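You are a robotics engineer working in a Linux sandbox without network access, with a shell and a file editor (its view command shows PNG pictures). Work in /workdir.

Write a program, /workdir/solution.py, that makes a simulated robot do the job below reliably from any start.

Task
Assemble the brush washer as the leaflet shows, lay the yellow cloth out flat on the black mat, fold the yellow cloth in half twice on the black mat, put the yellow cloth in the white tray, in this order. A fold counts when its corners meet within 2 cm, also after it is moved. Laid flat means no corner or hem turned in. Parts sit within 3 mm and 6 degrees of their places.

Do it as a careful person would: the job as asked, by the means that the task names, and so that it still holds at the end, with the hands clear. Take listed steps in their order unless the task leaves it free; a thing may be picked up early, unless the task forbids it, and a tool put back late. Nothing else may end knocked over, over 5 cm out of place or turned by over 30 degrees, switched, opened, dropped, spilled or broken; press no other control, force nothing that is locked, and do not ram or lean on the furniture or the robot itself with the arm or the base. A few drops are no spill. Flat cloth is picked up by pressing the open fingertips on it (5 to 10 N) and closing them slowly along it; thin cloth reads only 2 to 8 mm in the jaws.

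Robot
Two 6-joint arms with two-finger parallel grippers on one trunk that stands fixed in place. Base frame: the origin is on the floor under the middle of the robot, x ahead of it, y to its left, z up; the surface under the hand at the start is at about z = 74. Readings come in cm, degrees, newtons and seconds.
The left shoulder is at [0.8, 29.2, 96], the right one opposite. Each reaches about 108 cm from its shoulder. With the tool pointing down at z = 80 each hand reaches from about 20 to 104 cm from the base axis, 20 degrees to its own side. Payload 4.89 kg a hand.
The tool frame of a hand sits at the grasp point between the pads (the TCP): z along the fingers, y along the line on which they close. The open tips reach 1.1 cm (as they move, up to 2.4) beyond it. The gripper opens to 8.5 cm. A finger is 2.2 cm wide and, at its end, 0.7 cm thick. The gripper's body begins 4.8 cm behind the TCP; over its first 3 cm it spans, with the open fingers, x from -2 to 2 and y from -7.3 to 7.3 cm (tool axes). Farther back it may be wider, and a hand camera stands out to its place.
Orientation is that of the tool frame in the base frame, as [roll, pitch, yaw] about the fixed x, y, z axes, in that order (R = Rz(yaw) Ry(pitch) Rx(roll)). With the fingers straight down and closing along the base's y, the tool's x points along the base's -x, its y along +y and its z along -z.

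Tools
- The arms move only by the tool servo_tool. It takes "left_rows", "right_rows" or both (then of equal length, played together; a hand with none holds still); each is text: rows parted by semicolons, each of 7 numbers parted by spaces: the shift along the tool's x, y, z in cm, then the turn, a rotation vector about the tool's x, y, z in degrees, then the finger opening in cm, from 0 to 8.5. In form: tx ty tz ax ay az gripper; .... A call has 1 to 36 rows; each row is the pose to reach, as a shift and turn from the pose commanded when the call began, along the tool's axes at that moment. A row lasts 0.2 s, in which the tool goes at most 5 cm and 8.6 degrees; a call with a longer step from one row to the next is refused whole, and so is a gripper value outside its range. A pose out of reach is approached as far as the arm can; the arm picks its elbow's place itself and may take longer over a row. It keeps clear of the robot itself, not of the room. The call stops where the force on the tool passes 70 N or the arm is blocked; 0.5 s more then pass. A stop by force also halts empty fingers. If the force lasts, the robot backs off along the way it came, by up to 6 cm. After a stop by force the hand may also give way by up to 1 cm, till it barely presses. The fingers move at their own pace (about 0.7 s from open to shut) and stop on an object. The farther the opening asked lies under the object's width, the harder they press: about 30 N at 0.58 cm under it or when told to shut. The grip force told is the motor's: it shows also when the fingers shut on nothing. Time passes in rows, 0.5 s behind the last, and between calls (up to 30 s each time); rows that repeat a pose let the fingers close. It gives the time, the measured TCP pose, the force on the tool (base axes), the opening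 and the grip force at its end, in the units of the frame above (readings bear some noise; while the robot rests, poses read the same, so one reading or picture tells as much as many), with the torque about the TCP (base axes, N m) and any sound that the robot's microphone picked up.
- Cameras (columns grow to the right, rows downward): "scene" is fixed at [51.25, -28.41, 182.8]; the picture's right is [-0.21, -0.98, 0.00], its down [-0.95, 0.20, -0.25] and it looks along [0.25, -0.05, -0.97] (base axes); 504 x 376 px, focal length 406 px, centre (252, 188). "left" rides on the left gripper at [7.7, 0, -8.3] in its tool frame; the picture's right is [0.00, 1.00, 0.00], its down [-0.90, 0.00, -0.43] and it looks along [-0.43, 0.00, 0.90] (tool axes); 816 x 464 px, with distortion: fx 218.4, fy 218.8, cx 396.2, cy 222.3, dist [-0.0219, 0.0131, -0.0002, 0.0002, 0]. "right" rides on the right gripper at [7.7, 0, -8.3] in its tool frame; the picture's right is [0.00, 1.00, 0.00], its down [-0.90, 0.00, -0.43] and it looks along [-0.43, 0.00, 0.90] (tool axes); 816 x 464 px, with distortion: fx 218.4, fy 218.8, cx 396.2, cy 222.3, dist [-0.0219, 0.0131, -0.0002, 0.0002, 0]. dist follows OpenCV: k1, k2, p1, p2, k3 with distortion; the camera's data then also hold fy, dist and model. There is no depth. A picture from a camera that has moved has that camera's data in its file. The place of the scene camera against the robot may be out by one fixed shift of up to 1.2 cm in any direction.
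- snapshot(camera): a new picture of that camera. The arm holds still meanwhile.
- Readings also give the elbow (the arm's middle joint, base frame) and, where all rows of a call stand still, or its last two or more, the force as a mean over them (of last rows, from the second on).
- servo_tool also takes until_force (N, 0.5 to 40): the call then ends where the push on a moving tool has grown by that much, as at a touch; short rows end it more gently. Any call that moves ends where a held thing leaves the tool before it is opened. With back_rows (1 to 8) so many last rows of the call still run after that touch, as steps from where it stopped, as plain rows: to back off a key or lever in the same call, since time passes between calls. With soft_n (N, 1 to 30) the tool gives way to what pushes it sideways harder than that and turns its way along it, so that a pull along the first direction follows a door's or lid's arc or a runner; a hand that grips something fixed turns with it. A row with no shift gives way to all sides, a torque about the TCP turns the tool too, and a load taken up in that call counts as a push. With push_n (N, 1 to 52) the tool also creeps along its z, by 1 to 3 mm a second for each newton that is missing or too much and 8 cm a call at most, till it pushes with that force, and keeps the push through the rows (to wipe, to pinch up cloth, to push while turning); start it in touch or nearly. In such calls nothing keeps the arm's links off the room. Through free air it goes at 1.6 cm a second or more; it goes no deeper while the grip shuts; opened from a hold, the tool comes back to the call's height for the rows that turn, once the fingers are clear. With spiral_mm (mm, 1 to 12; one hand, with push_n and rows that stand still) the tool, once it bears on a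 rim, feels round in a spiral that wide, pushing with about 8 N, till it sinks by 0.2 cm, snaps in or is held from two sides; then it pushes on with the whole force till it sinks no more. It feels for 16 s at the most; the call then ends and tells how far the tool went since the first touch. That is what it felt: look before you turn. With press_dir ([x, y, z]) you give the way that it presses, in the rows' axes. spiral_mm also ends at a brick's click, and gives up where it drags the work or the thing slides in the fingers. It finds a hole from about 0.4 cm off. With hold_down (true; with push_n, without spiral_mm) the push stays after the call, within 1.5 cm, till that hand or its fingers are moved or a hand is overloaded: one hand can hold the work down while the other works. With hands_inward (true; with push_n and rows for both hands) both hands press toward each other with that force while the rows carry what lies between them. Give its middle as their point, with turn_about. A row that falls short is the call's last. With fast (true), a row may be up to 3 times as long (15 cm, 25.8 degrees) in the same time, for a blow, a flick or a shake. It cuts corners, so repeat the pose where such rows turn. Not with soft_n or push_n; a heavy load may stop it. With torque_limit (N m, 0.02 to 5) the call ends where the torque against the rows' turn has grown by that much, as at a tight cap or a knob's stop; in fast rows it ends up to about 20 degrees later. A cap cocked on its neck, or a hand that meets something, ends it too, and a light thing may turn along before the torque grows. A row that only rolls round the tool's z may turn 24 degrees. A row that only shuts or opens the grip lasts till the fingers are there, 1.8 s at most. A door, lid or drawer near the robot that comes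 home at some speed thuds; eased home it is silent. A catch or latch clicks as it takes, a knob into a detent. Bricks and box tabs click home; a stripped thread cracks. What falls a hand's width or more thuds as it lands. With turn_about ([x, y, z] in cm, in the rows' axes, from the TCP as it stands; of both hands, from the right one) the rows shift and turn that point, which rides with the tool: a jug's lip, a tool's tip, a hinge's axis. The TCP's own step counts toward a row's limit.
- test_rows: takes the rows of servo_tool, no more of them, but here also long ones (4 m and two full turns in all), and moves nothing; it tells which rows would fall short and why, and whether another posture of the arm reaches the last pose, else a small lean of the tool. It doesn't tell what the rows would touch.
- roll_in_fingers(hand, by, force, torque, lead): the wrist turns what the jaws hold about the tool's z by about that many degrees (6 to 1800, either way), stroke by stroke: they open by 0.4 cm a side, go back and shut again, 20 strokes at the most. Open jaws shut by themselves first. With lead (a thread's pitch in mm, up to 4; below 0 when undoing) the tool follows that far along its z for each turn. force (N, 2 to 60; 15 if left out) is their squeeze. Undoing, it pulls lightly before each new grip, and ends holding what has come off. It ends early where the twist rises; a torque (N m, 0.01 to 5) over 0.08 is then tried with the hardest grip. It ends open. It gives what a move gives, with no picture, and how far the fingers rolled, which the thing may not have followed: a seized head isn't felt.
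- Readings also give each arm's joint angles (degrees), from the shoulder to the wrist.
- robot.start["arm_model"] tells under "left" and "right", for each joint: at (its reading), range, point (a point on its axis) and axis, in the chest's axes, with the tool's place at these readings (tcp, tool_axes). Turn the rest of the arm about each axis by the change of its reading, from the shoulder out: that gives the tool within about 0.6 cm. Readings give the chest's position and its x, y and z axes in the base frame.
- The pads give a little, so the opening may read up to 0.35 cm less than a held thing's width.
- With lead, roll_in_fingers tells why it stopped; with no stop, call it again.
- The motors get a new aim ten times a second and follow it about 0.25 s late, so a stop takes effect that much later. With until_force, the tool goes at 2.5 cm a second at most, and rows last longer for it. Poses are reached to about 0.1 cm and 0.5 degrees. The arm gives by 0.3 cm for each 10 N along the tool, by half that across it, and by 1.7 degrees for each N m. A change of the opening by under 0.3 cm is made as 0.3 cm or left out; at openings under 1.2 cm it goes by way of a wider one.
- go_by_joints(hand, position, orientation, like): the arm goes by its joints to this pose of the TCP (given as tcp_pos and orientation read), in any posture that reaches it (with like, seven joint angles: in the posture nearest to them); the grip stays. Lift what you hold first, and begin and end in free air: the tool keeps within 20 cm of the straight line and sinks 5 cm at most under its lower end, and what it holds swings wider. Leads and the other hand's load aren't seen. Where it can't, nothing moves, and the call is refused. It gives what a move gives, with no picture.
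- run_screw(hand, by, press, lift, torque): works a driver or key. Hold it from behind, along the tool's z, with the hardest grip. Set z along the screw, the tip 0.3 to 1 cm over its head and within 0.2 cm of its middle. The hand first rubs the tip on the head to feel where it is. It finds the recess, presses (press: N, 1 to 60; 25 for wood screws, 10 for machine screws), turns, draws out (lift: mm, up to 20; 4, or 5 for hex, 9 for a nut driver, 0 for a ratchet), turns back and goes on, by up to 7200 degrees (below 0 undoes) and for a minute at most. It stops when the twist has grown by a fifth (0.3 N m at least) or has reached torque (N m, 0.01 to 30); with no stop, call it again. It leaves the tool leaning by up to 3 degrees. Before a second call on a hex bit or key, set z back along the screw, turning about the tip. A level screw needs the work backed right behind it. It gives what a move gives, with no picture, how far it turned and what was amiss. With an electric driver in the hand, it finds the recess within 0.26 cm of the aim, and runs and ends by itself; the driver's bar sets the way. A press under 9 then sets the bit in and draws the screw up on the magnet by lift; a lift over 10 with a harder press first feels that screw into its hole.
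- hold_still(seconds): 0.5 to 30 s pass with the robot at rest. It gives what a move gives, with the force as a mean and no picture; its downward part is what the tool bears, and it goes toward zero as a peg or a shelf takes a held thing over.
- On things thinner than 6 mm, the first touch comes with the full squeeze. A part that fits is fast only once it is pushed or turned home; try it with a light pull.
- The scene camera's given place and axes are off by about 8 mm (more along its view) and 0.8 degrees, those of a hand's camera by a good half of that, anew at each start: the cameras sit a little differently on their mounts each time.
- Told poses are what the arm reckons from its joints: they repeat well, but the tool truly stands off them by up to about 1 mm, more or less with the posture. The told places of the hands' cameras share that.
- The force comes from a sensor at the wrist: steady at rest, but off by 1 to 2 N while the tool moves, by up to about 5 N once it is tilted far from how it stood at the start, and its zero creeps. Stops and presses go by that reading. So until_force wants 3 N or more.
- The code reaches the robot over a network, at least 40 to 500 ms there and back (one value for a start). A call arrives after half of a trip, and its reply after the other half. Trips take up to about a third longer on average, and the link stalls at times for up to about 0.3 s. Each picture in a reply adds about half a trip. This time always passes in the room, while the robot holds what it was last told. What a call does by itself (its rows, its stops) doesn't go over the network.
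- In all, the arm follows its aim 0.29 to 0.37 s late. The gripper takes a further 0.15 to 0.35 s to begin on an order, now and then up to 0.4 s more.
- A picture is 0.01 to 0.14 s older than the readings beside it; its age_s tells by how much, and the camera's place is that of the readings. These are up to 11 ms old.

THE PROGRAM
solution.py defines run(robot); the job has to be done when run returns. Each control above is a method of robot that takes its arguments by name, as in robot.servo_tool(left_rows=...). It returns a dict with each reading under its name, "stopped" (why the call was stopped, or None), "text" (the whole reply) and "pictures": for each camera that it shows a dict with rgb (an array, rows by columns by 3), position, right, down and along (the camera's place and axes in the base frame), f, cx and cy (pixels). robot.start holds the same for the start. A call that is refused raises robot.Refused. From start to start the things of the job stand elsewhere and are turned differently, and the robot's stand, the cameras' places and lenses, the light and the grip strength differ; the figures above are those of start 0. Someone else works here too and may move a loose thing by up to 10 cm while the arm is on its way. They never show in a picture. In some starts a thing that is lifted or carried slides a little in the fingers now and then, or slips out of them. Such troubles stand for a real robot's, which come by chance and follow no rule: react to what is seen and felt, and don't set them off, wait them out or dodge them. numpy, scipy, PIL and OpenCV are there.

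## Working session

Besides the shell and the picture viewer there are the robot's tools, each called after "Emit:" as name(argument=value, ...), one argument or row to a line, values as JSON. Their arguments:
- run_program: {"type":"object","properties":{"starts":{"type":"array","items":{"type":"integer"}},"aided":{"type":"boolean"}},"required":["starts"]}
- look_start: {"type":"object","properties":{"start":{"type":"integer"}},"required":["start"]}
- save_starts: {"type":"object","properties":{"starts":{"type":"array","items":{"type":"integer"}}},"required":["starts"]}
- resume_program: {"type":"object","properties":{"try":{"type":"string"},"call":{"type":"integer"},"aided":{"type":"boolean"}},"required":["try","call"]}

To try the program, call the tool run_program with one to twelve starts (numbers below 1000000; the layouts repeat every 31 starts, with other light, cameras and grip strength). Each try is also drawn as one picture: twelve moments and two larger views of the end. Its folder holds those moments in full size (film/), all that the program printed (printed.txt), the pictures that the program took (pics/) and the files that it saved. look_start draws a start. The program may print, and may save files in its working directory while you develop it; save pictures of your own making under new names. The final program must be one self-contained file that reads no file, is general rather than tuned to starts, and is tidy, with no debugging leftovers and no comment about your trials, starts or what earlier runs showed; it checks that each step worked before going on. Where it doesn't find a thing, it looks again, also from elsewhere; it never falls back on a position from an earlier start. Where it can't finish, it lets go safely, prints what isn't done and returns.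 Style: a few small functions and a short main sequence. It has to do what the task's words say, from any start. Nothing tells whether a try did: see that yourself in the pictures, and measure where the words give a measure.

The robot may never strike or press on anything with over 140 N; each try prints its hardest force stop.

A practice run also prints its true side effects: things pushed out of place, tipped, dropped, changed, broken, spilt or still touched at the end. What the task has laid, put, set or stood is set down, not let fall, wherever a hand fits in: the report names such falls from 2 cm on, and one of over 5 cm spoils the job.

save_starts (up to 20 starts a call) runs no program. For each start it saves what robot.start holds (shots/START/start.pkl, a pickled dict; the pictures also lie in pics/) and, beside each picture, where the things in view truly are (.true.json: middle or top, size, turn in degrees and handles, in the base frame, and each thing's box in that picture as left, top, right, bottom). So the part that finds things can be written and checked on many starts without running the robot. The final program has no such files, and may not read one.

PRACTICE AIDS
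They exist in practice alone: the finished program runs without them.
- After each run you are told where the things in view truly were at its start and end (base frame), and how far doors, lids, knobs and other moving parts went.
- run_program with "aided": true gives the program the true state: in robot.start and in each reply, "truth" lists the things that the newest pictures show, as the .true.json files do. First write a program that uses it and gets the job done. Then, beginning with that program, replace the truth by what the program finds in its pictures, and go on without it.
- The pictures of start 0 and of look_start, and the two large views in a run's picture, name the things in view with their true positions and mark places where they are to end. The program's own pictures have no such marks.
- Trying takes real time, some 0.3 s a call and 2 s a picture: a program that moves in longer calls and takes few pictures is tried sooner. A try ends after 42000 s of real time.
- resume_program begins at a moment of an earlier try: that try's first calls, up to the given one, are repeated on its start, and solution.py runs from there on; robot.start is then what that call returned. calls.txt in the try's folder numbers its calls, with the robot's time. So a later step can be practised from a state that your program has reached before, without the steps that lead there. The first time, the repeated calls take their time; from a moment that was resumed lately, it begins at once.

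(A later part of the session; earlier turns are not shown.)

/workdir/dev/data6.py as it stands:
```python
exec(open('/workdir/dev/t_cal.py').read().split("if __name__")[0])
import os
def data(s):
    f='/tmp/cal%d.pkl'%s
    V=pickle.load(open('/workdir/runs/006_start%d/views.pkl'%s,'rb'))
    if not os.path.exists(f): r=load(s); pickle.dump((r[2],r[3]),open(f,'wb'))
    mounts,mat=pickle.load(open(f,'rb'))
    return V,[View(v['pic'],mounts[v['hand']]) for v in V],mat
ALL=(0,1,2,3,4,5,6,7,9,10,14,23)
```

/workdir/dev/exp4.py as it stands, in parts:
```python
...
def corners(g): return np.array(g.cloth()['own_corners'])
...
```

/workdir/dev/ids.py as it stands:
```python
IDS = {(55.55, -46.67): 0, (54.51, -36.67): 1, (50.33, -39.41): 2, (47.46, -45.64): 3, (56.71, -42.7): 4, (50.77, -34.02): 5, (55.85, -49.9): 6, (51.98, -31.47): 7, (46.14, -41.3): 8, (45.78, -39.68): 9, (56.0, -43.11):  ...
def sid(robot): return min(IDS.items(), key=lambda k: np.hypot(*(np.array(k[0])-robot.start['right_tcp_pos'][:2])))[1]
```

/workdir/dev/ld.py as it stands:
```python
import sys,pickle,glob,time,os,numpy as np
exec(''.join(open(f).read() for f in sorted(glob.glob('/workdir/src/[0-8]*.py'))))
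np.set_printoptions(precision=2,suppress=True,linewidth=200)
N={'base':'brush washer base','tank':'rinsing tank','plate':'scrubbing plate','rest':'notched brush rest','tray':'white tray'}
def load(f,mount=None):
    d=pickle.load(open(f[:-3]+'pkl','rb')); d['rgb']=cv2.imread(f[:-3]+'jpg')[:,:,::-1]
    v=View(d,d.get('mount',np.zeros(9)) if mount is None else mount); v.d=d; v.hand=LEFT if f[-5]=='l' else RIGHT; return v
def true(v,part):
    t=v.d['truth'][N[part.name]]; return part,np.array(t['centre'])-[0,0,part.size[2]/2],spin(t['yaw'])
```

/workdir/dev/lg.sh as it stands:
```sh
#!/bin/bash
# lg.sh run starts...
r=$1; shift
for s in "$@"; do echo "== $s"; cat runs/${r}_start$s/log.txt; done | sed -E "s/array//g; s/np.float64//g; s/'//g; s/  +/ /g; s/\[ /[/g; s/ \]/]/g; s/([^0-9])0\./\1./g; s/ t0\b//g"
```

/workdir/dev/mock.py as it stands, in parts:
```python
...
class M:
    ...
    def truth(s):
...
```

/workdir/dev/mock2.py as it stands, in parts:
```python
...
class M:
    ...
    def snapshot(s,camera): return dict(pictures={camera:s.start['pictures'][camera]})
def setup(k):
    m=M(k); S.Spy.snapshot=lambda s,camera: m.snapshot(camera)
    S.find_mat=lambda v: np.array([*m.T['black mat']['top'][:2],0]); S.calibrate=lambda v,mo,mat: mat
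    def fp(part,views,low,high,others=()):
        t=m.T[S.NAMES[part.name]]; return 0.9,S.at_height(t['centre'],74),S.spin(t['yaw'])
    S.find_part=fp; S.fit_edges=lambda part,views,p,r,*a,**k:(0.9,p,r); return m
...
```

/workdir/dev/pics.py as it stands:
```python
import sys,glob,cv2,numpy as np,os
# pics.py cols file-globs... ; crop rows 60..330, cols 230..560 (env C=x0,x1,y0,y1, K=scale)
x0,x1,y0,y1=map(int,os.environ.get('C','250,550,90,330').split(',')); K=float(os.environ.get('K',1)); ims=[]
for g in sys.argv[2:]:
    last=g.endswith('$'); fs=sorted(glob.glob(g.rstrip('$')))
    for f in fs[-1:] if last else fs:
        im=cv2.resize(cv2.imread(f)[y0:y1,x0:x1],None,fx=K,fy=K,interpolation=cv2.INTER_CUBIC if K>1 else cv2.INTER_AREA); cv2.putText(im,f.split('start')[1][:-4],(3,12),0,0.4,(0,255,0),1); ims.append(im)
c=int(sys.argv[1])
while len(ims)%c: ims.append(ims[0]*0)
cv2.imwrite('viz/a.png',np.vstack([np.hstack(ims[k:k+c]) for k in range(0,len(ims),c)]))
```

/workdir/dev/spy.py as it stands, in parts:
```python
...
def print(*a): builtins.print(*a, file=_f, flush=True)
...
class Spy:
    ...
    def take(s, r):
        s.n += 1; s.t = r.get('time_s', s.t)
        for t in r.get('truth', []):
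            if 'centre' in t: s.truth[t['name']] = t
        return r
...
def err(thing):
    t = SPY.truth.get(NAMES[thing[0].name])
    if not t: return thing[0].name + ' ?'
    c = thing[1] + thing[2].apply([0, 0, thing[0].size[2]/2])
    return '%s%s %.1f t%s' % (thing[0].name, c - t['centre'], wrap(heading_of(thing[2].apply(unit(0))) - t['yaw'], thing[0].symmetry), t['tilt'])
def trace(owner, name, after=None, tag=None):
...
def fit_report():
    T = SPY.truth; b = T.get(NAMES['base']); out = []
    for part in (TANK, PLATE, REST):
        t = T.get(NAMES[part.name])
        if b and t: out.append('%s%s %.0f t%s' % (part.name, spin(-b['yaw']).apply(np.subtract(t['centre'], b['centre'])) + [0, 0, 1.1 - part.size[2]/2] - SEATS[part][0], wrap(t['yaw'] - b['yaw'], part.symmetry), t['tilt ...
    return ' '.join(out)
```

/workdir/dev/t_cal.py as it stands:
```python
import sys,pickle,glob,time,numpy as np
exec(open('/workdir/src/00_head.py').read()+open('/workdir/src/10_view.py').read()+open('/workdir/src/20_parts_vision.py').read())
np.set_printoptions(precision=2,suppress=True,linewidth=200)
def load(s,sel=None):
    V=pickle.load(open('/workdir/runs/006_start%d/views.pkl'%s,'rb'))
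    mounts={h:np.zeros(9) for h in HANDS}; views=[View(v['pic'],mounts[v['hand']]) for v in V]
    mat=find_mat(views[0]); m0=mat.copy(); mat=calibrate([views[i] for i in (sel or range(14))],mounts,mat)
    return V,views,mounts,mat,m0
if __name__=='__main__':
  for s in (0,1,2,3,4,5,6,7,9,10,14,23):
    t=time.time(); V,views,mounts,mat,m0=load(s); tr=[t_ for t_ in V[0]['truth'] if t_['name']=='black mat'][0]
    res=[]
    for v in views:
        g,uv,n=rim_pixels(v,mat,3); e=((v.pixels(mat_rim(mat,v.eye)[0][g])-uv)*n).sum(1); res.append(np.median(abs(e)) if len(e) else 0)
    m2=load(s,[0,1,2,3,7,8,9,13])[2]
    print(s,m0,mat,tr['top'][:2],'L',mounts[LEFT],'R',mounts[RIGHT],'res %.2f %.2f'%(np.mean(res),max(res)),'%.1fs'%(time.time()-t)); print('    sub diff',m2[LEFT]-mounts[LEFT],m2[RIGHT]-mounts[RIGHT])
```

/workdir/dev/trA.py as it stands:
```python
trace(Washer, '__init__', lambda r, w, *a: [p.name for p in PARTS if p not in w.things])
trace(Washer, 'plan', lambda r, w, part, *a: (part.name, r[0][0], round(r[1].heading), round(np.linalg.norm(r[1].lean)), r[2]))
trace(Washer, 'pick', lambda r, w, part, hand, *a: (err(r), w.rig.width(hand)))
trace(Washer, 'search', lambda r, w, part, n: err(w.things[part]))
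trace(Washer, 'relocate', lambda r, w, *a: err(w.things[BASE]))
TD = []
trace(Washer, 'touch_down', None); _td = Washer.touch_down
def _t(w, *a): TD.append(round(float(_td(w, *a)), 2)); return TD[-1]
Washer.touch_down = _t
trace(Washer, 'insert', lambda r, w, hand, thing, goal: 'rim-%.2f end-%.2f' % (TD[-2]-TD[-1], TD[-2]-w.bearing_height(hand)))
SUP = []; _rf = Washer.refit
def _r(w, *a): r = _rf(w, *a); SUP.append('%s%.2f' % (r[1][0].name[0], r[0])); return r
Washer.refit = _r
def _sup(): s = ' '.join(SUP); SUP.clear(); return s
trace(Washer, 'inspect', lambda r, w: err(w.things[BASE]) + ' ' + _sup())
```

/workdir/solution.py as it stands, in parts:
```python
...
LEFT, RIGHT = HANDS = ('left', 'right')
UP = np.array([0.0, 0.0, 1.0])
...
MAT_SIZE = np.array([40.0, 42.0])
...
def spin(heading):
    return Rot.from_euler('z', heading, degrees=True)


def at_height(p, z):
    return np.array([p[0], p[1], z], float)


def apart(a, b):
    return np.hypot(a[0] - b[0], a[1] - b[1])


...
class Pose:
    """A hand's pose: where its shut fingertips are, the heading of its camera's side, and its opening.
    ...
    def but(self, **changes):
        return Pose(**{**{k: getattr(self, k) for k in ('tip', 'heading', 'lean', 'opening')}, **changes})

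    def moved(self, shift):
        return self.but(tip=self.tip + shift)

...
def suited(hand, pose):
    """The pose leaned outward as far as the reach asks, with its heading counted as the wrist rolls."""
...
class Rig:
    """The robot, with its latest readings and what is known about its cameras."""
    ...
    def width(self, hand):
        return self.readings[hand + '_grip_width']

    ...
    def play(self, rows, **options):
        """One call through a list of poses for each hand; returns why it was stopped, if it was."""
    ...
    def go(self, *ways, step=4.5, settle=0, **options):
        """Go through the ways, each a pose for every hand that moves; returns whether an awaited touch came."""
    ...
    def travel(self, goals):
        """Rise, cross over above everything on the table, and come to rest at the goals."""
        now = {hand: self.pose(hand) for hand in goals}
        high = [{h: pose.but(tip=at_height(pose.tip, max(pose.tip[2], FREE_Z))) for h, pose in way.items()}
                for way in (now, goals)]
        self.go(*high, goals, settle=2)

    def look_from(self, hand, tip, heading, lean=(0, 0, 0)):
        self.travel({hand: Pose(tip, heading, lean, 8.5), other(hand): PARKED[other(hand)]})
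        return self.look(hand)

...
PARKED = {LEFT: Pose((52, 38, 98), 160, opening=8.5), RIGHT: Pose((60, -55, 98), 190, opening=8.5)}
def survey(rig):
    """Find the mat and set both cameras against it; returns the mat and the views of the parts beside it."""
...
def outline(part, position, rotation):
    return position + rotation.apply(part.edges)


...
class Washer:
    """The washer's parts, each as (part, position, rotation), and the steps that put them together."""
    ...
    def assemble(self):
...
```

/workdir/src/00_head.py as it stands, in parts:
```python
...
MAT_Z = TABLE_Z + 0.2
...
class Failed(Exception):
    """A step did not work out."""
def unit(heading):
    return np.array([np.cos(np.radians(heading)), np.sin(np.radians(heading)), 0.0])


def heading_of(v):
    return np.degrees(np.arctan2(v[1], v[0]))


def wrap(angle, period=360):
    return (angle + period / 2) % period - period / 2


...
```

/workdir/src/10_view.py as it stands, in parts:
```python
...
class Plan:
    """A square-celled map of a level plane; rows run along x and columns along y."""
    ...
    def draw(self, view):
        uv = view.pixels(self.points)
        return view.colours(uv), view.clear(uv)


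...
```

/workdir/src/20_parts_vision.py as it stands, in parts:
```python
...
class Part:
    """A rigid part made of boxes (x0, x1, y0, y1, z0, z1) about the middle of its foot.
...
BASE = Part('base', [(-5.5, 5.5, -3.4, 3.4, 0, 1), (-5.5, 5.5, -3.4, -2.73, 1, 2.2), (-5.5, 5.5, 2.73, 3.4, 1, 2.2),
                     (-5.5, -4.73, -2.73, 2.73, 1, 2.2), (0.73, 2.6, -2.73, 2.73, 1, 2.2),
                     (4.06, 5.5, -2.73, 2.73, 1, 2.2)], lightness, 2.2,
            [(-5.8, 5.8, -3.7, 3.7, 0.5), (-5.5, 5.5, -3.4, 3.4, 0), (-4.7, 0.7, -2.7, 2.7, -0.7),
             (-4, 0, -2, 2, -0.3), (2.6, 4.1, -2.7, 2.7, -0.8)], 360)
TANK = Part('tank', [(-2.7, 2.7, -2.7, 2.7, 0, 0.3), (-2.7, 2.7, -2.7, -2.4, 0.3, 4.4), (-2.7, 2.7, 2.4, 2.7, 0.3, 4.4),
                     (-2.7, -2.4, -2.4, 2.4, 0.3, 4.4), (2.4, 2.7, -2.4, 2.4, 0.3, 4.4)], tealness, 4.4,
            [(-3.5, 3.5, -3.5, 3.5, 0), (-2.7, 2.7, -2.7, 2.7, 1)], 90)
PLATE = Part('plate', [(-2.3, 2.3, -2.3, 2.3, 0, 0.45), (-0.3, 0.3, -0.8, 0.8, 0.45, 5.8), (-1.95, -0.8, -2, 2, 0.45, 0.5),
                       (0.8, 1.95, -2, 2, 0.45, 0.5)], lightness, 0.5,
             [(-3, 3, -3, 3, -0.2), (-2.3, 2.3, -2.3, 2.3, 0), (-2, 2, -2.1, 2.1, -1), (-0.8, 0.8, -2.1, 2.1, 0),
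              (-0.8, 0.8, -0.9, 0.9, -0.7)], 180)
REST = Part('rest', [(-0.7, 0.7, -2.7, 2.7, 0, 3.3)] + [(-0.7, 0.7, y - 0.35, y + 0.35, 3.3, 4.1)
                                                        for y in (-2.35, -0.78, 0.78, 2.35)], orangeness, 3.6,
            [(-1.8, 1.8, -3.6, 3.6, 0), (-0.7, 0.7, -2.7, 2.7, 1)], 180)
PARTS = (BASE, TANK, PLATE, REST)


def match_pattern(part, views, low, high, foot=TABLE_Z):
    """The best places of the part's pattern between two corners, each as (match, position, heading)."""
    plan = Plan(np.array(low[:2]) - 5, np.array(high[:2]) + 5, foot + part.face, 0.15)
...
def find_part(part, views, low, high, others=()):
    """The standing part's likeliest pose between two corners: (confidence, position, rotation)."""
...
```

```bash
cd /workdir
cat > src/40_cloth_vision.py <<'E'


# ---------------------------------------------------------------- seeing the cloth

CLOTH = 29.3


def silhouette(view, centre, reach, z=MAT_Z + 0.15):
    """The outline of the largest yellow patch near a place, as points on the plane at height z."""
    plan = Plan(centre[:2] - reach, centre[:2] + reach, z, reach / 170)
    rgb, seen = plan.draw(view)
    red, green, blue = np.moveaxis(rgb, -1, 0)
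    strength = (green - blue) * (seen & (green > 0.58 * red) & (blue < 0.62 * green))
    yellow = strength > np.maximum(0.45 * cv2.dilate(strength, np.ones((7, 7))), 14)
    patches = cv2.findContours(cv2.morphologyEx(yellow.astype(np.uint8), cv2.MORPH_OPEN, np.ones((2, 2))),
                               cv2.RETR_EXTERNAL, cv2.CHAIN_APPROX_NONE)[0]
    patch = max(patches, key=cv2.contourArea, default=None)
    if patch is None or cv2.contourArea(patch) * plan.cell ** 2 < 2:
        raise Failed('the cloth is not in sight')
    return plan.points[patch[:, 0, 1], patch[:, 0, 0]]


def extreme(points, heading):
    """The point of an outline that lies farthest toward a heading."""
    ahead = points @ unit(heading)
    tip = points[ahead > ahead.max() - 0.25].mean(0)
    return tip + (ahead.max() - tip @ unit(heading)) * unit(heading)


class Shape:
    """The cloth from above; its corners run near left, near right, far right, far left."""

    def __init__(self, points):
        flat = points[:, :2].astype(np.float32)
        self.points, self.area = points, cv2.contourArea(flat)
        self.turn = wrap(cv2.minAreaRect(flat)[2], 90)
        self.corners = np.array([extreme(points, self.turn + heading) for heading in (135, 225, 315, 45)])
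        self.sides = np.linalg.norm(self.corners - np.roll(self.corners, -1, 0), axis=1)
        self.diagonals = np.linalg.norm(self.corners[:2] - self.corners[2:], axis=1)
E
cat > /tmp/t5.py <<'E'
exec(open('/workdir/dev/ld.py').read())
rows=[]
for f in sorted(glob.glob('/workdir/runs/009*/*_r[12]_look_r.jpg')):
    v=load(f); c=v.d['cloth']; S=Shape(silhouette(v,np.array([76,-32]),26)); C=np.array(c['own_corners'])
    i=[np.linalg.norm((C-q)[:,:2],axis=1).argmin() for q in S.corners]; e=np.linalg.norm((C[i]-S.corners)[:,:2],axis=1)
    rows.append((c['lies_open'],'%-14s open %.2f area %.2f sides %s diag %s err %s z %s top %.1f'%(f.split('start')[1][:-11],c['lies_open'],S.area/CLOTH**2,S.sides.round(1),S.diagonals.round(1),e.round(1),(C[i,2]-74.2).round(1),c['top_z']-74.2)))
for r in sorted(rows): print(r[1])
E
python3 /tmp/t5.py | tail -32; cat > /tmp/t6.py <<'E'
exec(open('/workdir/dev/ld.py').read())
ims=[]
for f in sorted(glob.glob('/workdir/runs/009*/*heap_look_r.jpg')):
    v=load(f); c=v.d['cloth']; P=silhouette(v,np.array([76,-32]),26); pl=Plan((56,-55),(96,-12),74.3,0.2); im=pl.draw(v)[0][:,:,::-1].astype(np.uint8).copy()
    px=lambda p:tuple(((p[:2]-pl.low)/pl.cell)[::-1].astype(int).tolist())
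    for p in P[::4]: cv2.circle(im,px(p),0,(0,255,0),-1)
    for p in np.array(c['own_corners']): cv2.circle(im,px(p),3,(0,0,255),1)
    for h in (125,235): cv2.circle(im,px(extreme(P,h)),2,(255,255,0),-1)
    ims.append(im[::-1,::-1])
cv2.imwrite('/workdir/viz/a.png',np.vstack([np.hstack(ims[k:k+6]) for k in (0,6)]))
E
python3 /tmp/t6.py
```

```text
18/07_r1       open 0.62 area 0.61 sides [23.6 22.1 18.3 25.4] diag [33. 30.] err [1.3 4.2 1.8 1.7] z [0.1 0.3 2.1 0.9] top 3.6
9/07_r1        open 0.66 area 0.65 sides [19.5 27.9 16.5 28.5] diag [33.9 32.9] err [0.8 0.5 1.  9.3] z [0.1 1.2 1.3 2.6] top 3.2
4/07_r1        open 0.67 area 0.71 sides [19.  24.6 25.3 27.1] diag [34.5 33.2] err [0.9 1.  5.4 1.4] z [0.1 0.7 0.2 0.6] top 2.7
5/14_r2        open 0.68 area 0.71 sides [24.9 23.  23.6 23.3] diag [33.5 33.5] err [0.7 3.8 6.7 2.6] z [0.1 0.3 1.9 0.5] top 2.7
9/15_r2        open 0.68 area 0.68 sides [23.3 24.2 19.5 26.9] diag [29.6 36.5] err [ 0.3  4.1 10.6  1. ] z [1.2 0.3 0.1 0.4] top 2.4
5/21_r2        open 0.69 area 0.72 sides [24.7 22.9 24.  23.8] diag [33.5 34. ] err [0.7 3.6 6.6 4. ] z [0.1 0.3 1.9 0.7] top 2.7
5/28_r2        open 0.69 area 0.72 sides [24.7 22.8 24.2 23.8] diag [33.4 34.1] err [0.7 3.7 6.6 3.9] z [0.1 0.3 1.9 0.7] top 2.7
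5/09_r1        open 0.70 area 0.73 sides [25.  23.3 24.8 25.3] diag [34.4 35.2] err [0.7 3.7 7.1 3.9] z [0.2 0.3 2.  0.8] top 2.7
21/08_r1       open 0.76 area 0.81 sides [21.7 25.3 29.5 27. ] diag [37.9 34.8] err [0.7 0.7 3.6 1.8] z [0.1 1.2 0.3 0.4] top 3.4
11/12_r2       open 0.77 area 0.80 sides [22.  25.4 28.7 23.3] diag [36.7 33.2] err [0.5 0.1 3.2 6. ] z [0.1 0.8 0.3 0.2] top 3.1
11/19_r2       open 0.77 area 0.80 sides [21.9 25.4 28.7 23.4] diag [36.7 33.2] err [0.4 0.1 3.2 5.9] z [0.1 0.8 0.3 0.2] top 3.1
11/26_r2       open 0.77 area 0.80 sides [22.  25.3 28.5 23.4] diag [36.7 33.1] err [0.5 0.1 3.2 5.8] z [0.1 0.8 0.3 0.2] top 3.1
11/07_r1       open 0.78 area 0.81 sides [23.2 25.7 28.6 24.8] diag [37.5 34.6] err [0.5 0.1 3.3 4.1] z [0.1 0.8 0.3 1.3] top 2.9
17/07_r1       open 0.81 area 0.81 sides [26.3 24.2 28.2 26.1] diag [37.4 36.7] err [0.9 2.6 3.7 2. ] z [0.1 0.6 2.6 0.4] top 2.6
4/14_r2        open 0.84 area 0.89 sides [25.  30.  24.8 29.5] diag [38.8 38.8] err [1.5 5.1 2.2 0.5] z [1.2 0.3 1.  0.2] top 2.0
13/08_r1       open 0.88 area 0.91 sides [28.7 24.7 30.1 26.6] diag [38.3 39.7] err [0.6 0.6 3.7 3.3] z [0.1 1.2 0.7 2.6] top 2.6
17/14_r2       open 0.88 area 0.90 sides [25.7 29.  24.4 29. ] diag [38.  38.7] err [0.5 3.  2.3 0.9] z [1.3 0.9 0.7 0.1] top 1.7
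3/07_r1        open 0.89 area 0.84 sides [27.9 24.1 28.9 25.4] diag [38.  37.4] err [0.7 0.3 1.4 1.1] z [0.1 1.3 1.6 0.4] top 1.6
6/08_r1        open 0.90 area 0.94 sides [25.7 29.4 29.6 28.1] diag [41.4 38.2] err [0.2 0.3 0.4 1.1] z [0.1 1.1 1.2 2.1] top 2.1
27/07_r1       open 0.91 area 0.93 sides [29.2 25.1 29.4 28.3] diag [38.8 40.4] err [0.5 0.8 2.8 0.2] z [0.1 1.1 1.3 1.7] top 2.2
13/16_r2       open 0.95 area 0.98 sides [29.7 27.2 28.4 29.2] diag [40.1 40.7] err [1.1 1.1 0.8 0.3] z [1.1 2.  0.1 0.1] top 2.0
13/23_r2       open 0.95 area 1.00 sides [28.5 27.6 28.8 29.7] diag [40. 41.] err [1.5 1.2 0.9 1.2] z [1.5 0.1 0.1 1.2] top 1.6
18/14_r2       open 0.97 area 0.97 sides [28.6 27.7 26.6 28.3] diag [38.7 39.8] err [0.8 0.9 0.8 0.8] z [0.9 0.1 1.4 0.1] top 1.5
9/22_r2        open 0.97 area 0.97 sides [29.  29.2 26.2 28.6] diag [39.8 40.1] err [0.6 1.  0.9 1.2] z [0.4 0.1 0.3 1.7] top 1.7
18/21_r2       open 0.98 area 0.99 sides [28.8 28.  27.8 28.7] diag [39.8 40.3] err [1.1 0.8 0.3 0.4] z [0.  1.3 0.1 1.3] top 1.3
13/30_r2       open 0.99 area 1.02 sides [29.  28.9 29.3 28.8] diag [40.9 41.1] err [0.8 1.  0.3 0.6] z [0.1 0.1 1.3 0.6] top 1.4
17/21_r2       open 0.99 area 1.00 sides [29.6 27.2 28.2 28.9] diag [40.3 40.1] err [1.  1.1 1.2 0.4] z [0.1 2.  0.2 1.5] top 2.0
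17/28_r2       open 0.99 area 1.01 sides [28.6 28.  28.4 29.3] diag [40.1 40.6] err [0.3 0.7 1.2 0.7] z [1.8 0.1 1.3 1.9] top 1.9
27/14_r2       open 0.99 area 1.02 sides [29.2 29.8 28.1 29.4] diag [41.  41.3] err [1.  0.4 0.9 0.5] z [1.1 0.4 1.6 0.1] top 1.7
4/21_r2        open 0.99 area 1.05 sides [30.1 28.5 29.1 30.3] diag [41.4 42. ] err [1.1 1.8 0.9 0.8] z [0.8 1.6 0.2 1.3] top 1.6
6/15_r2        open 1.00 area 1.03 sides [29.8 29.4 28.4 29.2] diag [41.3 41.2] err [0.9 0.3 0.  0.4] z [1.1 1.1 0.8 0.1] top 1.1
9/29_r2        open 1.00 area 1.00 sides [28.9 27.6 28.  28.9] diag [39.5 40.7] err [0.7 0.9 0.9 0.5] z [0.1 0.1 1.6 0.5] top 1.6
```

View /workdir/viz/a.png

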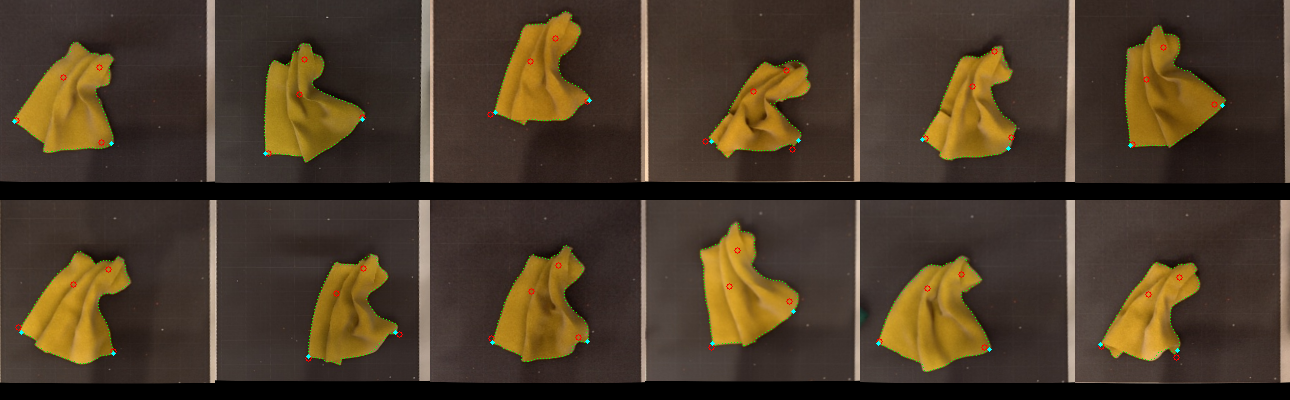

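```bash
cd /workdir && cat > /tmp/t7.py <<'E'
exec(open('/workdir/dev/ld.py').read())
TRAY = Part('tray', [(-11, 11, y - 0.2, y + 0.2, 0, 2) for y in (-10.8, 10.8)] + [(x - 0.2, x + 0.2, -10.6, 10.6, 0, 2) for x in (-10.8, 10.8)], lightness, 2.0,
            [(-11, 11, -11, 11, 1), (-10.55, 10.55, -10.55, 10.55, -0.6), (-9.9, 9.9, -9.9, 9.9, np.nan)], 90)
for s in (2,3,4,6,10,13,14,20,21,24,25,30):
    fs=sorted(glob.glob('/workdir/runs/010_start%d/*.jpg'%s)); m=pickle.load(open('/workdir/runs/010_start%d/mounts.pk'%s,'rb'))
    vs=[load(f,m[f[-5]]) for f in fs[:2]]; _,p,r=true(vs[-1],TRAY); o='%2d'%s
    for sel in (vs,vs[1:]):
        t=time.time(); c,q,R=find_part(TRAY,sel,(62,-82),(95,-55)); M=match_pattern(TRAY,sel,(62,-82),(95,-55))
        o+=' | %.2f %5.2f %5.2f %4.1f'%(c,*(q-p)[:2],wrap(heading_of((R*r.inv()).apply(unit(0))),90)) if q is not None else ' | none'
        o+=' m%s %.1fs'%([round(float(a[0]),2) for a in M[:3]],time.time()-t)
    print(o)
E
python3 /tmp/t7.py; python3 - <<'E'
exec(open('/workdir/dev/data6.py').read())
ims=[]
for s in (23,14,0):
    V,views,mat=data(s); pl=Plan((45,-90),(75,25),74,0.2); im=pl.draw(views[13])[0]; im2=pl.draw(views[2])[0]; im[:,:290]=im2[:,:290]
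    for x in (50,55,60,65): im[int((x-45)/0.2),::6]=(0,255,0)
    ims.append(im[::-1,::-1,::-1])
cv2.imwrite('/workdir/viz/a.png',np.vstack(ims))
E
```

```text
 2 | 0.64  0.22  0.10  0.5 m[0.43, 0.42, 0.39] 2.7s | none m[] 1.1s
 3 | 0.63 -0.00  1.70  0.5 m[0.43, 0.41, 0.4] 2.5s | none m[] 1.4s
 4 | 0.42 -0.15  1.78 -0.1 m[0.43, 0.39, 0.38] 2.6s | none m[] 1.0s
 6 | 0.62 -0.15  1.88 -0.0 m[0.45, 0.42, 0.37] 2.5s | none m[] 1.1s
10 | 0.41 -0.33  9.70 -1.6 m[0.45, 0.39, 0.37] 2.1s | none m[] 1.0s
13 | 0.53 -0.33  1.63 -0.6 m[0.44, 0.41, 0.4] 2.3s | none m[] 1.1s
14 | 0.62 -0.00  1.78  0.5 m[0.52, 0.36, 0.34] 1.6s | 0.31 -1.63 18.40 -1.4 m[0.35] 1.1s
20 | 0.47  0.35  9.23 -0.4 m[0.44, 0.4, 0.4] 2.2s | none m[] 1.0s
21 | 0.63 -0.03 -0.02  0.0 m[0.42, 0.39, 0.37] 2.3s | none m[] 1.2s
24 | 0.51 -0.08  2.00  0.4 m[0.42, 0.36, 0.35] 2.3s | none m[] 1.2s
25 | 0.50  0.40  1.75 -0.6 m[0.41, 0.35, 0.35] 2.0s | none m[] 0.8s
30 | 0.59  0.65  1.85  0.4 m[0.37, 0.3] 1.0s | none m[] 0.8s[ WARN:0@0.531] global loadsave.cpp:1063 imwrite_ Unsupported depth image for selected encoder is fallbacked to CV_8U.
```

View /workdir/viz/a.png

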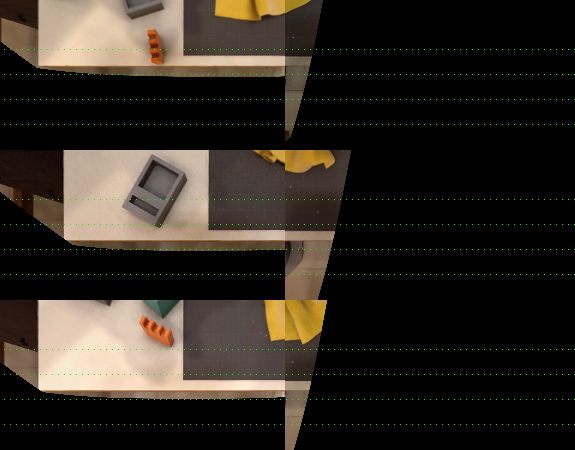

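```bash
cd /workdir && cat >> src/20_parts_vision.py <<'E'
E
python3 - <<'E'
p='/workdir/src/20_parts_vision.py'; s=open(p).read()
s=s.replace("PARTS = (BASE, TANK, PLATE, REST)\n","""PARTS = (BASE, TANK, PLATE, REST)
TRAY = Part('tray', [(-11, 11, y - 0.2, y + 0.2, 0, 2) for y in (-10.8, 10.8)]
            + [(x - 0.2, x + 0.2, -10.6, 10.6, 0, 2) for x in (-10.8, 10.8)], lightness, 2.0,
            [(-11, 11, -11, 11, 1), (-10.55, 10.55, -10.55, 10.55, -0.6), (-9.9, 9.9, -9.9, 9.9, np.nan)], 90)
""")
open(p,'w').write(s)
E
cat > src/50_cloth.py <<'E'


# ---------------------------------------------------------------- handling the cloth

LAYER = 0.22
HANG = 31


class Grip:
    """A pinch `depth` in from a point of the cloth's outline: a corner, or a place on a straight edge."""

    def __init__(self, point, inward, away, corner=True, depth=3.2, least=0.09, tilt=0):
        self.point, self.inward, self.corner, self.depth, self.least, self.tilt = point, inward, corner, depth, least, tilt
        self.camera = max((inward + 90, inward - 90), key=lambda heading: unit(heading) @ away)

    def pose(self, height, opening):
        middle = self.point + unit(self.inward) * (self.depth - opening / 2)
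        return Pose(at_height(middle, MAT_Z + height), self.camera, self.tilt * unit(self.inward), opening)

    def seen(self, view):
        """The grip's point as a close view shows it."""
        points = silhouette(view, self.point, 8)
        along, across = (abs((points - self.point) @ unit(self.inward + turn)) for turn in (0, 90))
        points = points[(along < 2.5) & (across < (1.8 if self.corner else 0.3))]
        if not len(points):
            raise Failed('the cloth has moved')
        return extreme(points, self.inward + 180)


def corner_grips(shape, left, right):
    """Grips at two corners of the outline, each heading into the cloth that lies round it."""
    grips = {}
    for hand, corner, away in ((LEFT, left, left - right), (RIGHT, right, right - left)):
        ring = corner + 5 * np.array([unit(heading) for heading in range(0, 360, 4)])
        inside = [cv2.pointPolygonTest(shape.points[:, :2].astype(np.float32), p[:2].tolist(), False) > 0 for p in ring]
        grips[hand] = Grip(corner, heading_of(ring[inside].sum(0) - sum(inside) * corner), away)
    return grips


def pinch_once(rig, grips):
    """Press the open fingertips on the cloth, sweep the outer one up to the inner one, and lift a little."""
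    opening = max(grip.depth for grip in grips.values()) + 1
    rig.travel({hand: grip.pose(6, opening) for hand, grip in grips.items()})
    for hand, grip in grips.items():
        grip.point = grip.seen(rig.look(hand))
    rig.go({hand: grip.pose(1.0 + grip.tilt / 8, opening) for hand, grip in grips.items()})
    rig.play({hand: [rig.pose(hand)] * 2 for hand in grips}, push_n=7)
    for _ in range(3):
        opening = min(rig.width(hand) for hand in grips)
        steps = [*np.arange(opening - 0.45, 1.15, -0.45), 0, 0, 0]
        if not rig.play({hand: [rig.pose(hand).moved(unit(grip.inward) * max(opening - max(w, 0.4), 0) / 2).but(opening=w)
                                for w in steps] for hand, grip in grips.items()}, push_n=7):
            break
    for _ in range(3):
        if not rig.play({hand: [rig.pose(hand).but(tip=at_height(rig.pose(hand).tip, MAT_Z + z)) for z in (0.8, 1.6)]
                         for hand in grips}):
            break


def pinch(rig, grips):
    for _ in range(3):
        pinch_once(rig, grips)
        grips = {hand: grip for hand, grip in grips.items() if rig.width(hand) < grip.least}
        if not grips:
            return
        release(rig, {hand: grip.inward + 180 for hand, grip in grips.items()})
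        for grip in grips.values():
            grip.depth += 0.4
    raise Failed('the cloth could not be pinched up')


def pinch_pair(rig, grips):
    """Pinch with both hands: at once if they have room, else the nearer first, which then leans aside."""
    if apart(grips[LEFT].point, grips[RIGHT].point) > 26:
        return pinch(rig, grips)
    first, second = sorted(HANDS, key=lambda hand: grips[hand].point[0])
    rig.travel({second: PARKED[second]})
    pinch(rig, {first: grips[first]})
    rig.go({first: rig.pose(first).but(lean=24 * unit(heading_of(grips[second].point - grips[first].point)))})
    pinch(rig, {second: grips[second]})


def release(rig, outward, layers=None, reach=3.2):
    """Open the outer finger; given the layers under it, also stroke the corner flat with the inner one."""
    held = {hand: rig.pose(hand) for hand in outward}

    def at(ahead, z, opening):
        return {hand: pose.but(tip=at_height(pose.tip + unit(outward[hand]) * (ahead + opening / 2), z or pose.tip[2]),
                               opening=opening) for hand, pose in held.items()}

    rig.go(*(at(-0.15, None, opening) for opening in (1.3, 2.1, 2.9, 3.7)))
    if layers:
        top = MAT_Z + layers * LAYER
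        rig.go(at(-0.15, top + 0.4, 3.7), at(reach - 1.5, top + 0.3, 3.7), step=0.6)
        rig.play({hand: [rig.pose(hand)] * 3 for hand in outward}, push_n=4)
    rig.go({hand: rig.pose(hand).moved(6 * UP + 0.5 * unit(outward[hand])) for hand in outward}, step=2)


def pair(left, right, twists, vee=0):
    """Both hands with their tips at two points; the cameras face outward, turned by the twists toward the cloth."""
    axis = heading_of(right - left)
    return {LEFT: Pose(left, axis + 180 - twists[0], vee * unit(axis)),
            RIGHT: Pose(right, axis + twists[1], -vee * unit(axis))}


def twists_of(rig):
    left, right = rig.pose(LEFT), rig.pose(RIGHT)
    axis = heading_of(right.tip - left.tip)
    return np.array([wrap(axis + 180 - left.heading), wrap(right.heading - axis)])


class Cloth:
    """The steps with the cloth. It is laid by drawing it up over the table's near edge, which smooths it."""

    def __init__(self, rig, mat):
        self.rig, self.mat = rig, at_height(mat, MAT_Z)
        self.near, self.left = mat[0] - MAT_SIZE[0] / 2, mat[1] + MAT_SIZE[1] / 2

    def look(self, centre=None, z=MAT_Z + 0.15):
        centre = self.mat + (-3, 2, 0) if centre is None else centre
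        self.rig.travel({LEFT: Pose(self.mat + (-20, 44, 24), 110, opening=4),
                         RIGHT: Pose(centre + (7, 0, 25), 180, (-8, 0, 0), 8.5)})
        return Shape(silhouette(self.rig.look(RIGHT), centre, 28, z))

    def check_held(self):
        if min(map(self.rig.width, HANDS)) < 0.09:
            raise Failed('the cloth slipped out of the fingers')

    def abreast(self, x, y, z, span, twist, vee=0):
        left = np.array([x, y, MAT_Z + z])
        return pair(left, left - (0, span, 0), np.broadcast_to(twist, 2), vee)

    def hang(self, y, span, vee=0):
        """Lift the held edge and swing it round till the cloth hangs from hands that are side by side."""
        start, twists = self.rig.pose(LEFT).tip, twists_of(self.rig)
        axis = heading_of(self.rig.pose(RIGHT).tip - start)
        ways = []
        for share in np.linspace(0, 1, 5):
            left = at_height(start + (np.array([self.near + 7, y, 0]) - start) * share, MAT_Z + 17 + (HANG - 17) * share)
            ways.append(pair(left, left + span * unit(axis + wrap(-90 - axis) * share), twists * (1 - share), vee))
        self.rig.go(*ways, step=3)
        self.check_held()

    def span(self):
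        return apart(self.rig.pose(LEFT).tip, self.rig.pose(RIGHT).tip)

    def spread(self, grips):
        """Hang the cloth from two grips, pull its top edge taut and lay it on the mat."""
        rig, y = self.rig, self.left - 4.5
        pinch_pair(rig, grips)
        self.hang(y, np.clip(self.span(), 15, 23))
        rig.go({RIGHT: rig.pose(RIGHT).moved((0, self.span() - 31, 0))}, step=0.4, until_force=3)
        span = self.span() - 0.5
        ways = [(-9, HANG, 0), (-9, 8, 0), (11.5, 4, -30), (24.5, 2.5, -45), (27.5, 0.6, -45)]
        rig.go(*(self.abreast(self.near + x, y, z, span, twist) for x, z, twist in ways), step=2.5)
        release(rig, {LEFT: 45, RIGHT: -45}, 1)

    def fetch(self, grip):
        """Draw a corner that the left hand cannot pinch upright toward it with the right hand."""
        grip = Grip(grip.point, grip.inward, -unit(90))
        pinch(self.rig, {RIGHT: grip})
        goal = self.rig.pose(RIGHT).but(tip=(self.near + 5, self.left - 7, MAT_Z + 1.6))
        self.rig.go({RIGHT: goal.moved(UP * 1.5)}, {RIGHT: goal.moved(-UP)}, step=2.5)
        release(self.rig, {RIGHT: grip.inward + 180}, 1)

    def flatten(self):
        """Spread the cloth, edge after edge, till its outline is the whole square; returns that outline."""
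        for _ in range(9):
            shape = self.look()
            if shape.area > 0.95 * CLOTH ** 2 and shape.diagonals.min() > 39.8 and shape.sides.min() > 27.5:
                return shape
            if shape.area < 0.5 * CLOTH ** 2:
                grips = corner_grips(shape, extreme(shape.points, 125), extreme(shape.points, 235))
            else:
                grips = corner_grips(shape, shape.corners[0], shape.corners[3])
            try:
                if np.linalg.norm(suited(LEFT, grips[LEFT].pose(0, 0)).lean) > 2:
                    self.fetch(grips[LEFT])
                else:
                    self.spread(grips)
            except Failed as problem:
                print('Trying again:', problem)
                self.put_down()
        raise Failed('the cloth is not laid out flat')

    def put_down(self):
        """Lower whatever the hands still hold onto the mat and let go."""
        rig = self.rig
        holding = {hand: rig.pose(hand) for hand in HANDS if rig.opening[hand] == 0}
        if any(pose.tip[2] > MAT_Z + 4 or pose.tip[0] < self.near for pose in holding.values()):
            for x, z in ((-9, 12), (22, 2)):
                rig.go({hand: Pose((self.near + x, pose.tip[1], MAT_Z + z), 90 if hand == LEFT else 270, pose.lean)
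                        for hand, pose in holding.items()}, step=2.5)
        if holding:
            release(rig, {hand: rig.pose(hand).heading + (-90 if hand == LEFT else 90) for hand in holding})

    def fold(self, grips, length, layers, y, vee):
        """Hang the cloth by one end, lay its lower half, and bring the held corners back onto the hem's corners."""
        rig, x, half = self.rig, self.near + 2.2, length / 2 - 2.2
        pinch_pair(rig, grips)
        span, twists = self.span(), np.array([45 * grips[hand].corner for hand in HANDS])
        self.hang(y, span, vee)
        ways = [(-11, HANG, 0), (-11, 9, 0), (10, 6, 0), (length - 4.7, 6, 0), (1.4 * half + 2.2, 0.8 * half, 0.45),
                (0.9 * half + 2.2, 0.85 * half, 0.7), (0.55 * half + 2.2, 0.68 * half + 0.6, 1),
                (0.3 * half + 2.2, 0.46 * half + 0.6, 1)]
        rig.go(*(self.abreast(x + s, y, z, span, twists * share, vee) for s, z, share in ways), step=2.2, settle=2)
        self.check_held()
        outward = {LEFT: 180 - twists[0], RIGHT: 180 + twists[1]}
        self.land(grips, outward, twists, vee, layers)

    def hem_corners(self, layers):
        corners = {}
        for hand, heading in ((LEFT, 135), (RIGHT, 225)):
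            place = at_height((self.near + 2, self.rig.pose(hand).tip[1]), 0) + 2 * unit(heading) * (0, 1, 0)
            corners[hand] = extreme(silhouette(self.rig.look(hand), place, 6, MAT_Z + layers * LAYER), heading)
        return corners

    def land(self, grips, outward, twists, vee, layers):
        corners = self.hem_corners(layers)
        tips = {hand: corners[hand] - unit(outward[hand]) * 0.95 * grips[hand].depth for hand in HANDS}
        if not grips[LEFT].corner:
            tips[LEFT][1] = tips[RIGHT][1] + self.span()
        self.rig.go(*(pair(tips[LEFT] + shift, tips[RIGHT] + shift, twists, vee)
                      for shift in ((0.7, 0, 2.2), (0, 0, 0.4 + layers * LAYER))), step=1)
        release(self.rig, outward, 2 * layers)

    def first_fold(self, shape):
        left, right = shape.corners[:2]
        grips = {LEFT: Grip(left, shape.turn - 45, left - right), RIGHT: Grip(right, shape.turn + 45, right - left)}
        self.fold(grips, CLOTH, 1, self.left - 4.5, 0)
        return self.look()

    def second_fold(self, shape):
        near, far = shape.corners[[0, 3]]
        grips = {LEFT: Grip(far - 1.6 * unit(shape.turn), shape.turn - 90, far - near, corner=False),
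                 RIGHT: Grip(near, shape.turn - 45, near - far)}
        self.fold(grips, CLOTH, 2, self.left - 8, 13)
        return self.look(self.mat + (-10, 8, 0), MAT_Z + 0.5)

    def find_tray(self):
        middle = self.mat + (0, -36, 0)
        views = [self.rig.look_from(RIGHT, middle + offset, heading)
                 for offset, heading in (((6, 3, 24), 180), ((-3, 3, 24), 100), ((-8, 3, 24), 20))]
        confidence, position, rotation = find_part(TRAY, views, middle[:2] - (16, 10), middle[:2] + (16, 12))
        if confidence < 0.4:
            raise Failed('the white tray was not found')
        return position, wrap(heading_of(rotation.apply(unit(0))), 90)

    def to_tray(self, shape):
        """Lift the folded cloth by the middle of its last fold and draw it over the tray's near rim."""
        rig, (tray, turn) = self.rig, self.find_tray()
        grip = Grip(shape.corners[2:].mean(0), shape.turn + 180, unit(90), corner=False, depth=4, least=0.33, tilt=4)
        pinch(rig, {RIGHT: grip})
        size = shape.sides[[1, 3]].mean()
        tail, end = size - grip.depth, size / 2 - grip.depth
        ways = [(end - tail - 6, tail + 5), (end - tail - 4, tail - 2), (end - 6, 5), (end - 1, 2), (end, 0.8)]
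        ways = [{RIGHT: Pose(tray + s * unit(turn) + (z + 0.4) * UP, turn + 90, 16 * unit(turn - 90))} for s, z in ways]
        rig.go({RIGHT: rig.pose(RIGHT).moved(5 * unit(grip.inward) + (tail + 1) * UP)}, ways[0], step=3, settle=1)
        rig.go(*ways[1:], step=1.5)
        release(rig, {RIGHT: turn})
        return self.look(tray + (-3, 5, 0), MAT_Z + 0.7)
E
cat > dev/trC.py <<'E'
def CC(): return np.array(SPY.truth['yellow cloth']['own_corners'])
def near_c(rig, h, r=6):
    p = rig.pose(h); t = p.rotation.inv().apply(CC() - p.tip); return ' '.join('c%d%s' % (i, (t[i]*[1, 1, -1]).round(1)) for i in np.argsort(np.linalg.norm(t, axis=1)) if np.linalg.norm(t[i]) < r)
def fresh(rig):
    SPY.take(SPY.robot.snapshot(camera='scene')) if SPY.cloth_t != SPY.n else 0
_take = Spy.take
def _tk(s, r):
    _take(s, r)
    if any(t['name'] == 'yellow cloth' for t in r.get('truth', [])): s.cloth_t = s.n
    return r
Spy.take = _tk
trace(None, 'pinch_once', lambda r, rig, grips: ' | '.join('%s w%.2f %s' % (h[0], rig.width(h), near_c(rig, h)) for h in grips), 'pinch')
trace(Cloth, 'fetch', lambda *a: '')
trace(Cloth, 'spread'); trace(Cloth, 'hem_corners', lambda r, c, n: [(r[h] - CC()[np.linalg.norm(CC() - r[h], axis=1).argmin()]).round(1) for h in HANDS], 'hem')
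def _look(r, c, *a):
    t = SPY.truth['yellow cloth']; C = CC(); D = np.linalg.norm(C[:, None] - C, axis=2); s = 'open %.2f area %.2f sides %s diag %s z %s' % (t['lies_open'], r.area/CLOTH**2, r.sides.round(1), r.diagonals.round(1), (C[:, 2]-74.2).round(1))
    if D.max() < 15: s += '\n   SPREAD %.1f xy %.1f %s' % (D.max(), np.linalg.norm((C[:, None] - C)[..., :2], axis=2).max(), (C - C.mean(0))[:, :2].round(1).tolist())
    elif t['lies_open'] < 0.62 and np.sort(D, 1)[:, 1].max() < 7: s += '\n   PAIRS ' + ' '.join('%s %.1f' % ((C[i] - C[j]).round(1), D[i, j]) for i in np.argsort(-C[:, 1]) for j in range(4) if i != j and D[i, j] < 7 and (C[i, 2], i) > (C[j, 2], j))
    return s
trace(Cloth, 'look', _look)
trace(Cloth, 'find_tray', lambda r, c: err((TRAY, r[0], spin(r[1]))))
_release = release
def release(rig, outward, layers=None, **k):
    C0 = CC(); t0 = {h: rig.pose(h).tip for h in outward}; before = ' | '.join(near_c(rig, h) for h in outward); name = variant(rig, outward, layers, _release); C = CC()
    print('   rel', name, before, '=>', ' | '.join(' '.join('%.1f,%.1f,%.1f' % ((C[i]-t0[h])@unit(a), (C[i]-t0[h])@unit(a+90), C[i][2]-MAT_Z) for i in np.argsort(np.linalg.norm(C0-t0[h], axis=1)) if np.linalg.norm(C0[i]-t0[h]) < 6) for h, a in outward.items()))
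    if layers:
        old, SPY.tag = SPY.tag, 'rel'
        for h in outward: rig.look(h)
        SPY.tag = old
E
cat dev/ids.py > dev/expB.py; cat >> dev/expB.py <<'E'
STARTS = [2, 3, 4, 6, 10, 13, 14, 20, 21, 24, 25, 30]; NREL = [0]
def variant(rig, outward, layers, plain):
    if not layers: plain(rig, outward); return 'N'
    k = STARTS.index(sid(SPY)); NREL[0] += 1; v = 'AB'[(k + NREL[0]) % 2] if layers == 1 else 'ABC'[(k + layers//4) % 3]
    held = {hand: rig.pose(hand) for hand in outward}; top = MAT_Z + layers*LAYER
    if v == 'A': plain(rig, outward, layers)
    if v == 'B':
        at = lambda ahead, z, w: {h: p.but(tip=at_height(p.tip + unit(outward[h])*(ahead + w/2), z or p.tip[2]), opening=w) for h, p in held.items()}
        rig.go(*(at(-0.15, None, w) for w in (1.3, 2.1, 2.9, 3.7)))
        rig.go(at(-0.15, top + 0.15, 3.7), at(4, top + 0.1, 3.7), step=0.6); rig.go(at(4.5, top + 6, 3.7), step=2)
    if v == 'C':
        at = lambda ahead, z, w: {h: p.but(tip=at_height(p.tip + unit(outward[h])*ahead, top + z), lean=-38*unit(outward[h]), opening=w) for h, p in held.items()}
        rig.go(at(0, 0.9, 0), at(0, 0.9, 1.4), at(0, 1.0, 2.0), at(0, 1.0, 2.0)); rig.go(at(3.5, 2.5, 2.0), at(5, 6, 2.0), step=1)
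    return v
def run(robot):
    global SPY; SPY = Spy(robot); rig = Rig(SPY)
    try:
        mat, views = survey(rig)
        try: Washer(rig, mat, views).assemble()
        except Failed as e: print('GAVE UP', e)
        print('FIT', fit_report())
        cloth = Cloth(rig, mat); shape = cloth.flatten()
        shape = cloth.first_fold(shape); shape = cloth.second_fold(shape); cloth.to_tray(shape)
    except Failed as e: print('GAVE UP', e)
    except Exception: print('CRASH', traceback.format_exc()[-400:])
E
cat > dev/mock3.py <<'E'
exec(open('/workdir/dev/mock2.py').read().split("if __name__")[0])
for k in sys.argv[1:]:
    m=setup(k); mat=np.array(m.T['black mat']['top']); st={'n':0}
    S.Washer.assemble=lambda w:0; fp=S.find_part
    def rect(x0,x1,y0,y1):
        c=np.array([[x0,y0,0],[x1,y0,0],[x1,y1,0],[x0,y1,0]],float)+mat; return np.vstack([np.linspace(c[i],c[(i+1)%4],300) for i in range(4)])
    def sil(view,centre,reach,z=0):
        if reach==28: st['n']+=1; st['P']=[rect(-12,4,-7,8),rect(-18,8,-7,18),rect(-18.5,10.8,-10.3,19),rect(-18,-3.5,-10.3,19),rect(-18,-3.5,0,14.5),rect(-7,7,-43,-29)][min(st['n']-1,5)]
        if reach==6: return rect(-18,-3,-10.3,19) if st['n']==3 else rect(-18,-3,0,14.5)
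        return st['P']
    S.silhouette=sil; m.held=0.4; S.print('== start',k); S.run(m); S.print('time',round(m.t))
E
cat src/[0-5]*.py dev/spy.py dev/trA.py dev/trC.py dev/expB.py > solution.py && time python3 dev/mock3.py 2 14 3; grep -vE 'pinch_once|rel |look' /tmp/mock/log.txt | cut -c1-200
```

```text
== start 2
#11 t43 __init__ []
FIT tank[ 11.46 -18.54  -1.  ] -11 t0 plate[  1.66 -13.06  -1.3 ] -39 t0 rest[-2.86 14.6  -1.05] 79 t0
#21 t63 fetch 
#50 t150 hem_corners [array([-7.4, 11.5, -0.2]), array([-7.7, -0.6, -0.1])]
#71 t206 hem_corners [array([-7.4,  7. , -0.2]), array([-7.4, -7.5, -0.2])]
CRASH r/solution.py", line 1073, in g
    try: r = f(*a, **k)
             ~^^^^^^^^^
  File "/workdir/solution.py", line 1020, in find_tray
    confidence, position, rotation = find_part(TRAY, views, middle[:2] - (16, 10), middle[:2] + (16, 12))
                                     ~~~~~~~~~^^^^^^^^^^^^^^^^^^^^^^^^^^^^^^^^^^^^^^^^^^^^^^^^^^^^^^^^^^^
  File "<string>", line 37, in fp
KeyError: 'centre'

time 230
== start 14
#11 t43 __init__ []
FIT tank[-19.14 -10.59  -1.  ] -33 t0 plate[-14.53  -1.57  -1.3 ] 30 t0 rest[-22.09 -18.91  -1.05] -16 t0
#21 t63 fetch 
#50 t149 hem_corners [array([-15.1,   5. ,  -0.2]), array([-10.4,  -7.7,  -0.1])]
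!! left {'stretch'} [ 73.6 -21.7  77.6] t 186
!! left {'stretch'} [ 73.6 -21.7  78.2] t 189
#71 t206 hem_corners [array([-15.1,   0.5,  -0.2]), array([-10.4,   2.6,  -0.1])]
CRASH r/solution.py", line 1073, in g
    try: r = f(*a, **k)
             ~^^^^^^^^^
  File "/workdir/solution.py", line 1020, in find_tray
    confidence, position, rotation = find_part(TRAY, views, middle[:2] - (16, 10), middle[:2] + (16, 12))
                                     ~~~~~~~~~^^^^^^^^^^^^^^^^^^^^^^^^^^^^^^^^^^^^^^^^^^^^^^^^^^^^^^^^^^^
  File "<string>", line 37, in fp
KeyError: 'centre'

time 231
== start 3
#11 t43 __init__ []
FIT tank[  5.12 -10.67  -1.  ] -36 t0 plate[-14.54  -4.45  -1.3 ] 77 t0 rest[11.85  4.05 -1.05] 26 t0
#22 t64 fetch 
#50 t149 hem_corners [array([-3.4, 16.9, -0.1]), array([-8.2,  5.9, -0.1])]
#70 t205 hem_corners [array([-3.4, 12.4, -0.1]), array([-3.4, -2.1, -0.1])]
CRASH r/solution.py", line 1073, in g
    try: r = f(*a, **k)
             ~^^^^^^^^^
  File "/workdir/solution.py", line 1020, in find_tray
    confidence, position, rotation = find_part(TRAY, views, middle[:2] - (16, 10), middle[:2] + (16, 12))
                                     ~~~~~~~~~^^^^^^^^^^^^^^^^^^^^^^^^^^^^^^^^^^^^^^^^^^^^^^^^^^^^^^^^^^^
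  File "<string>", line 37, in fp
KeyError: 'centre'

time 230
real	0m3.011s
user	0m3.010s
sys	0m0.171s
```

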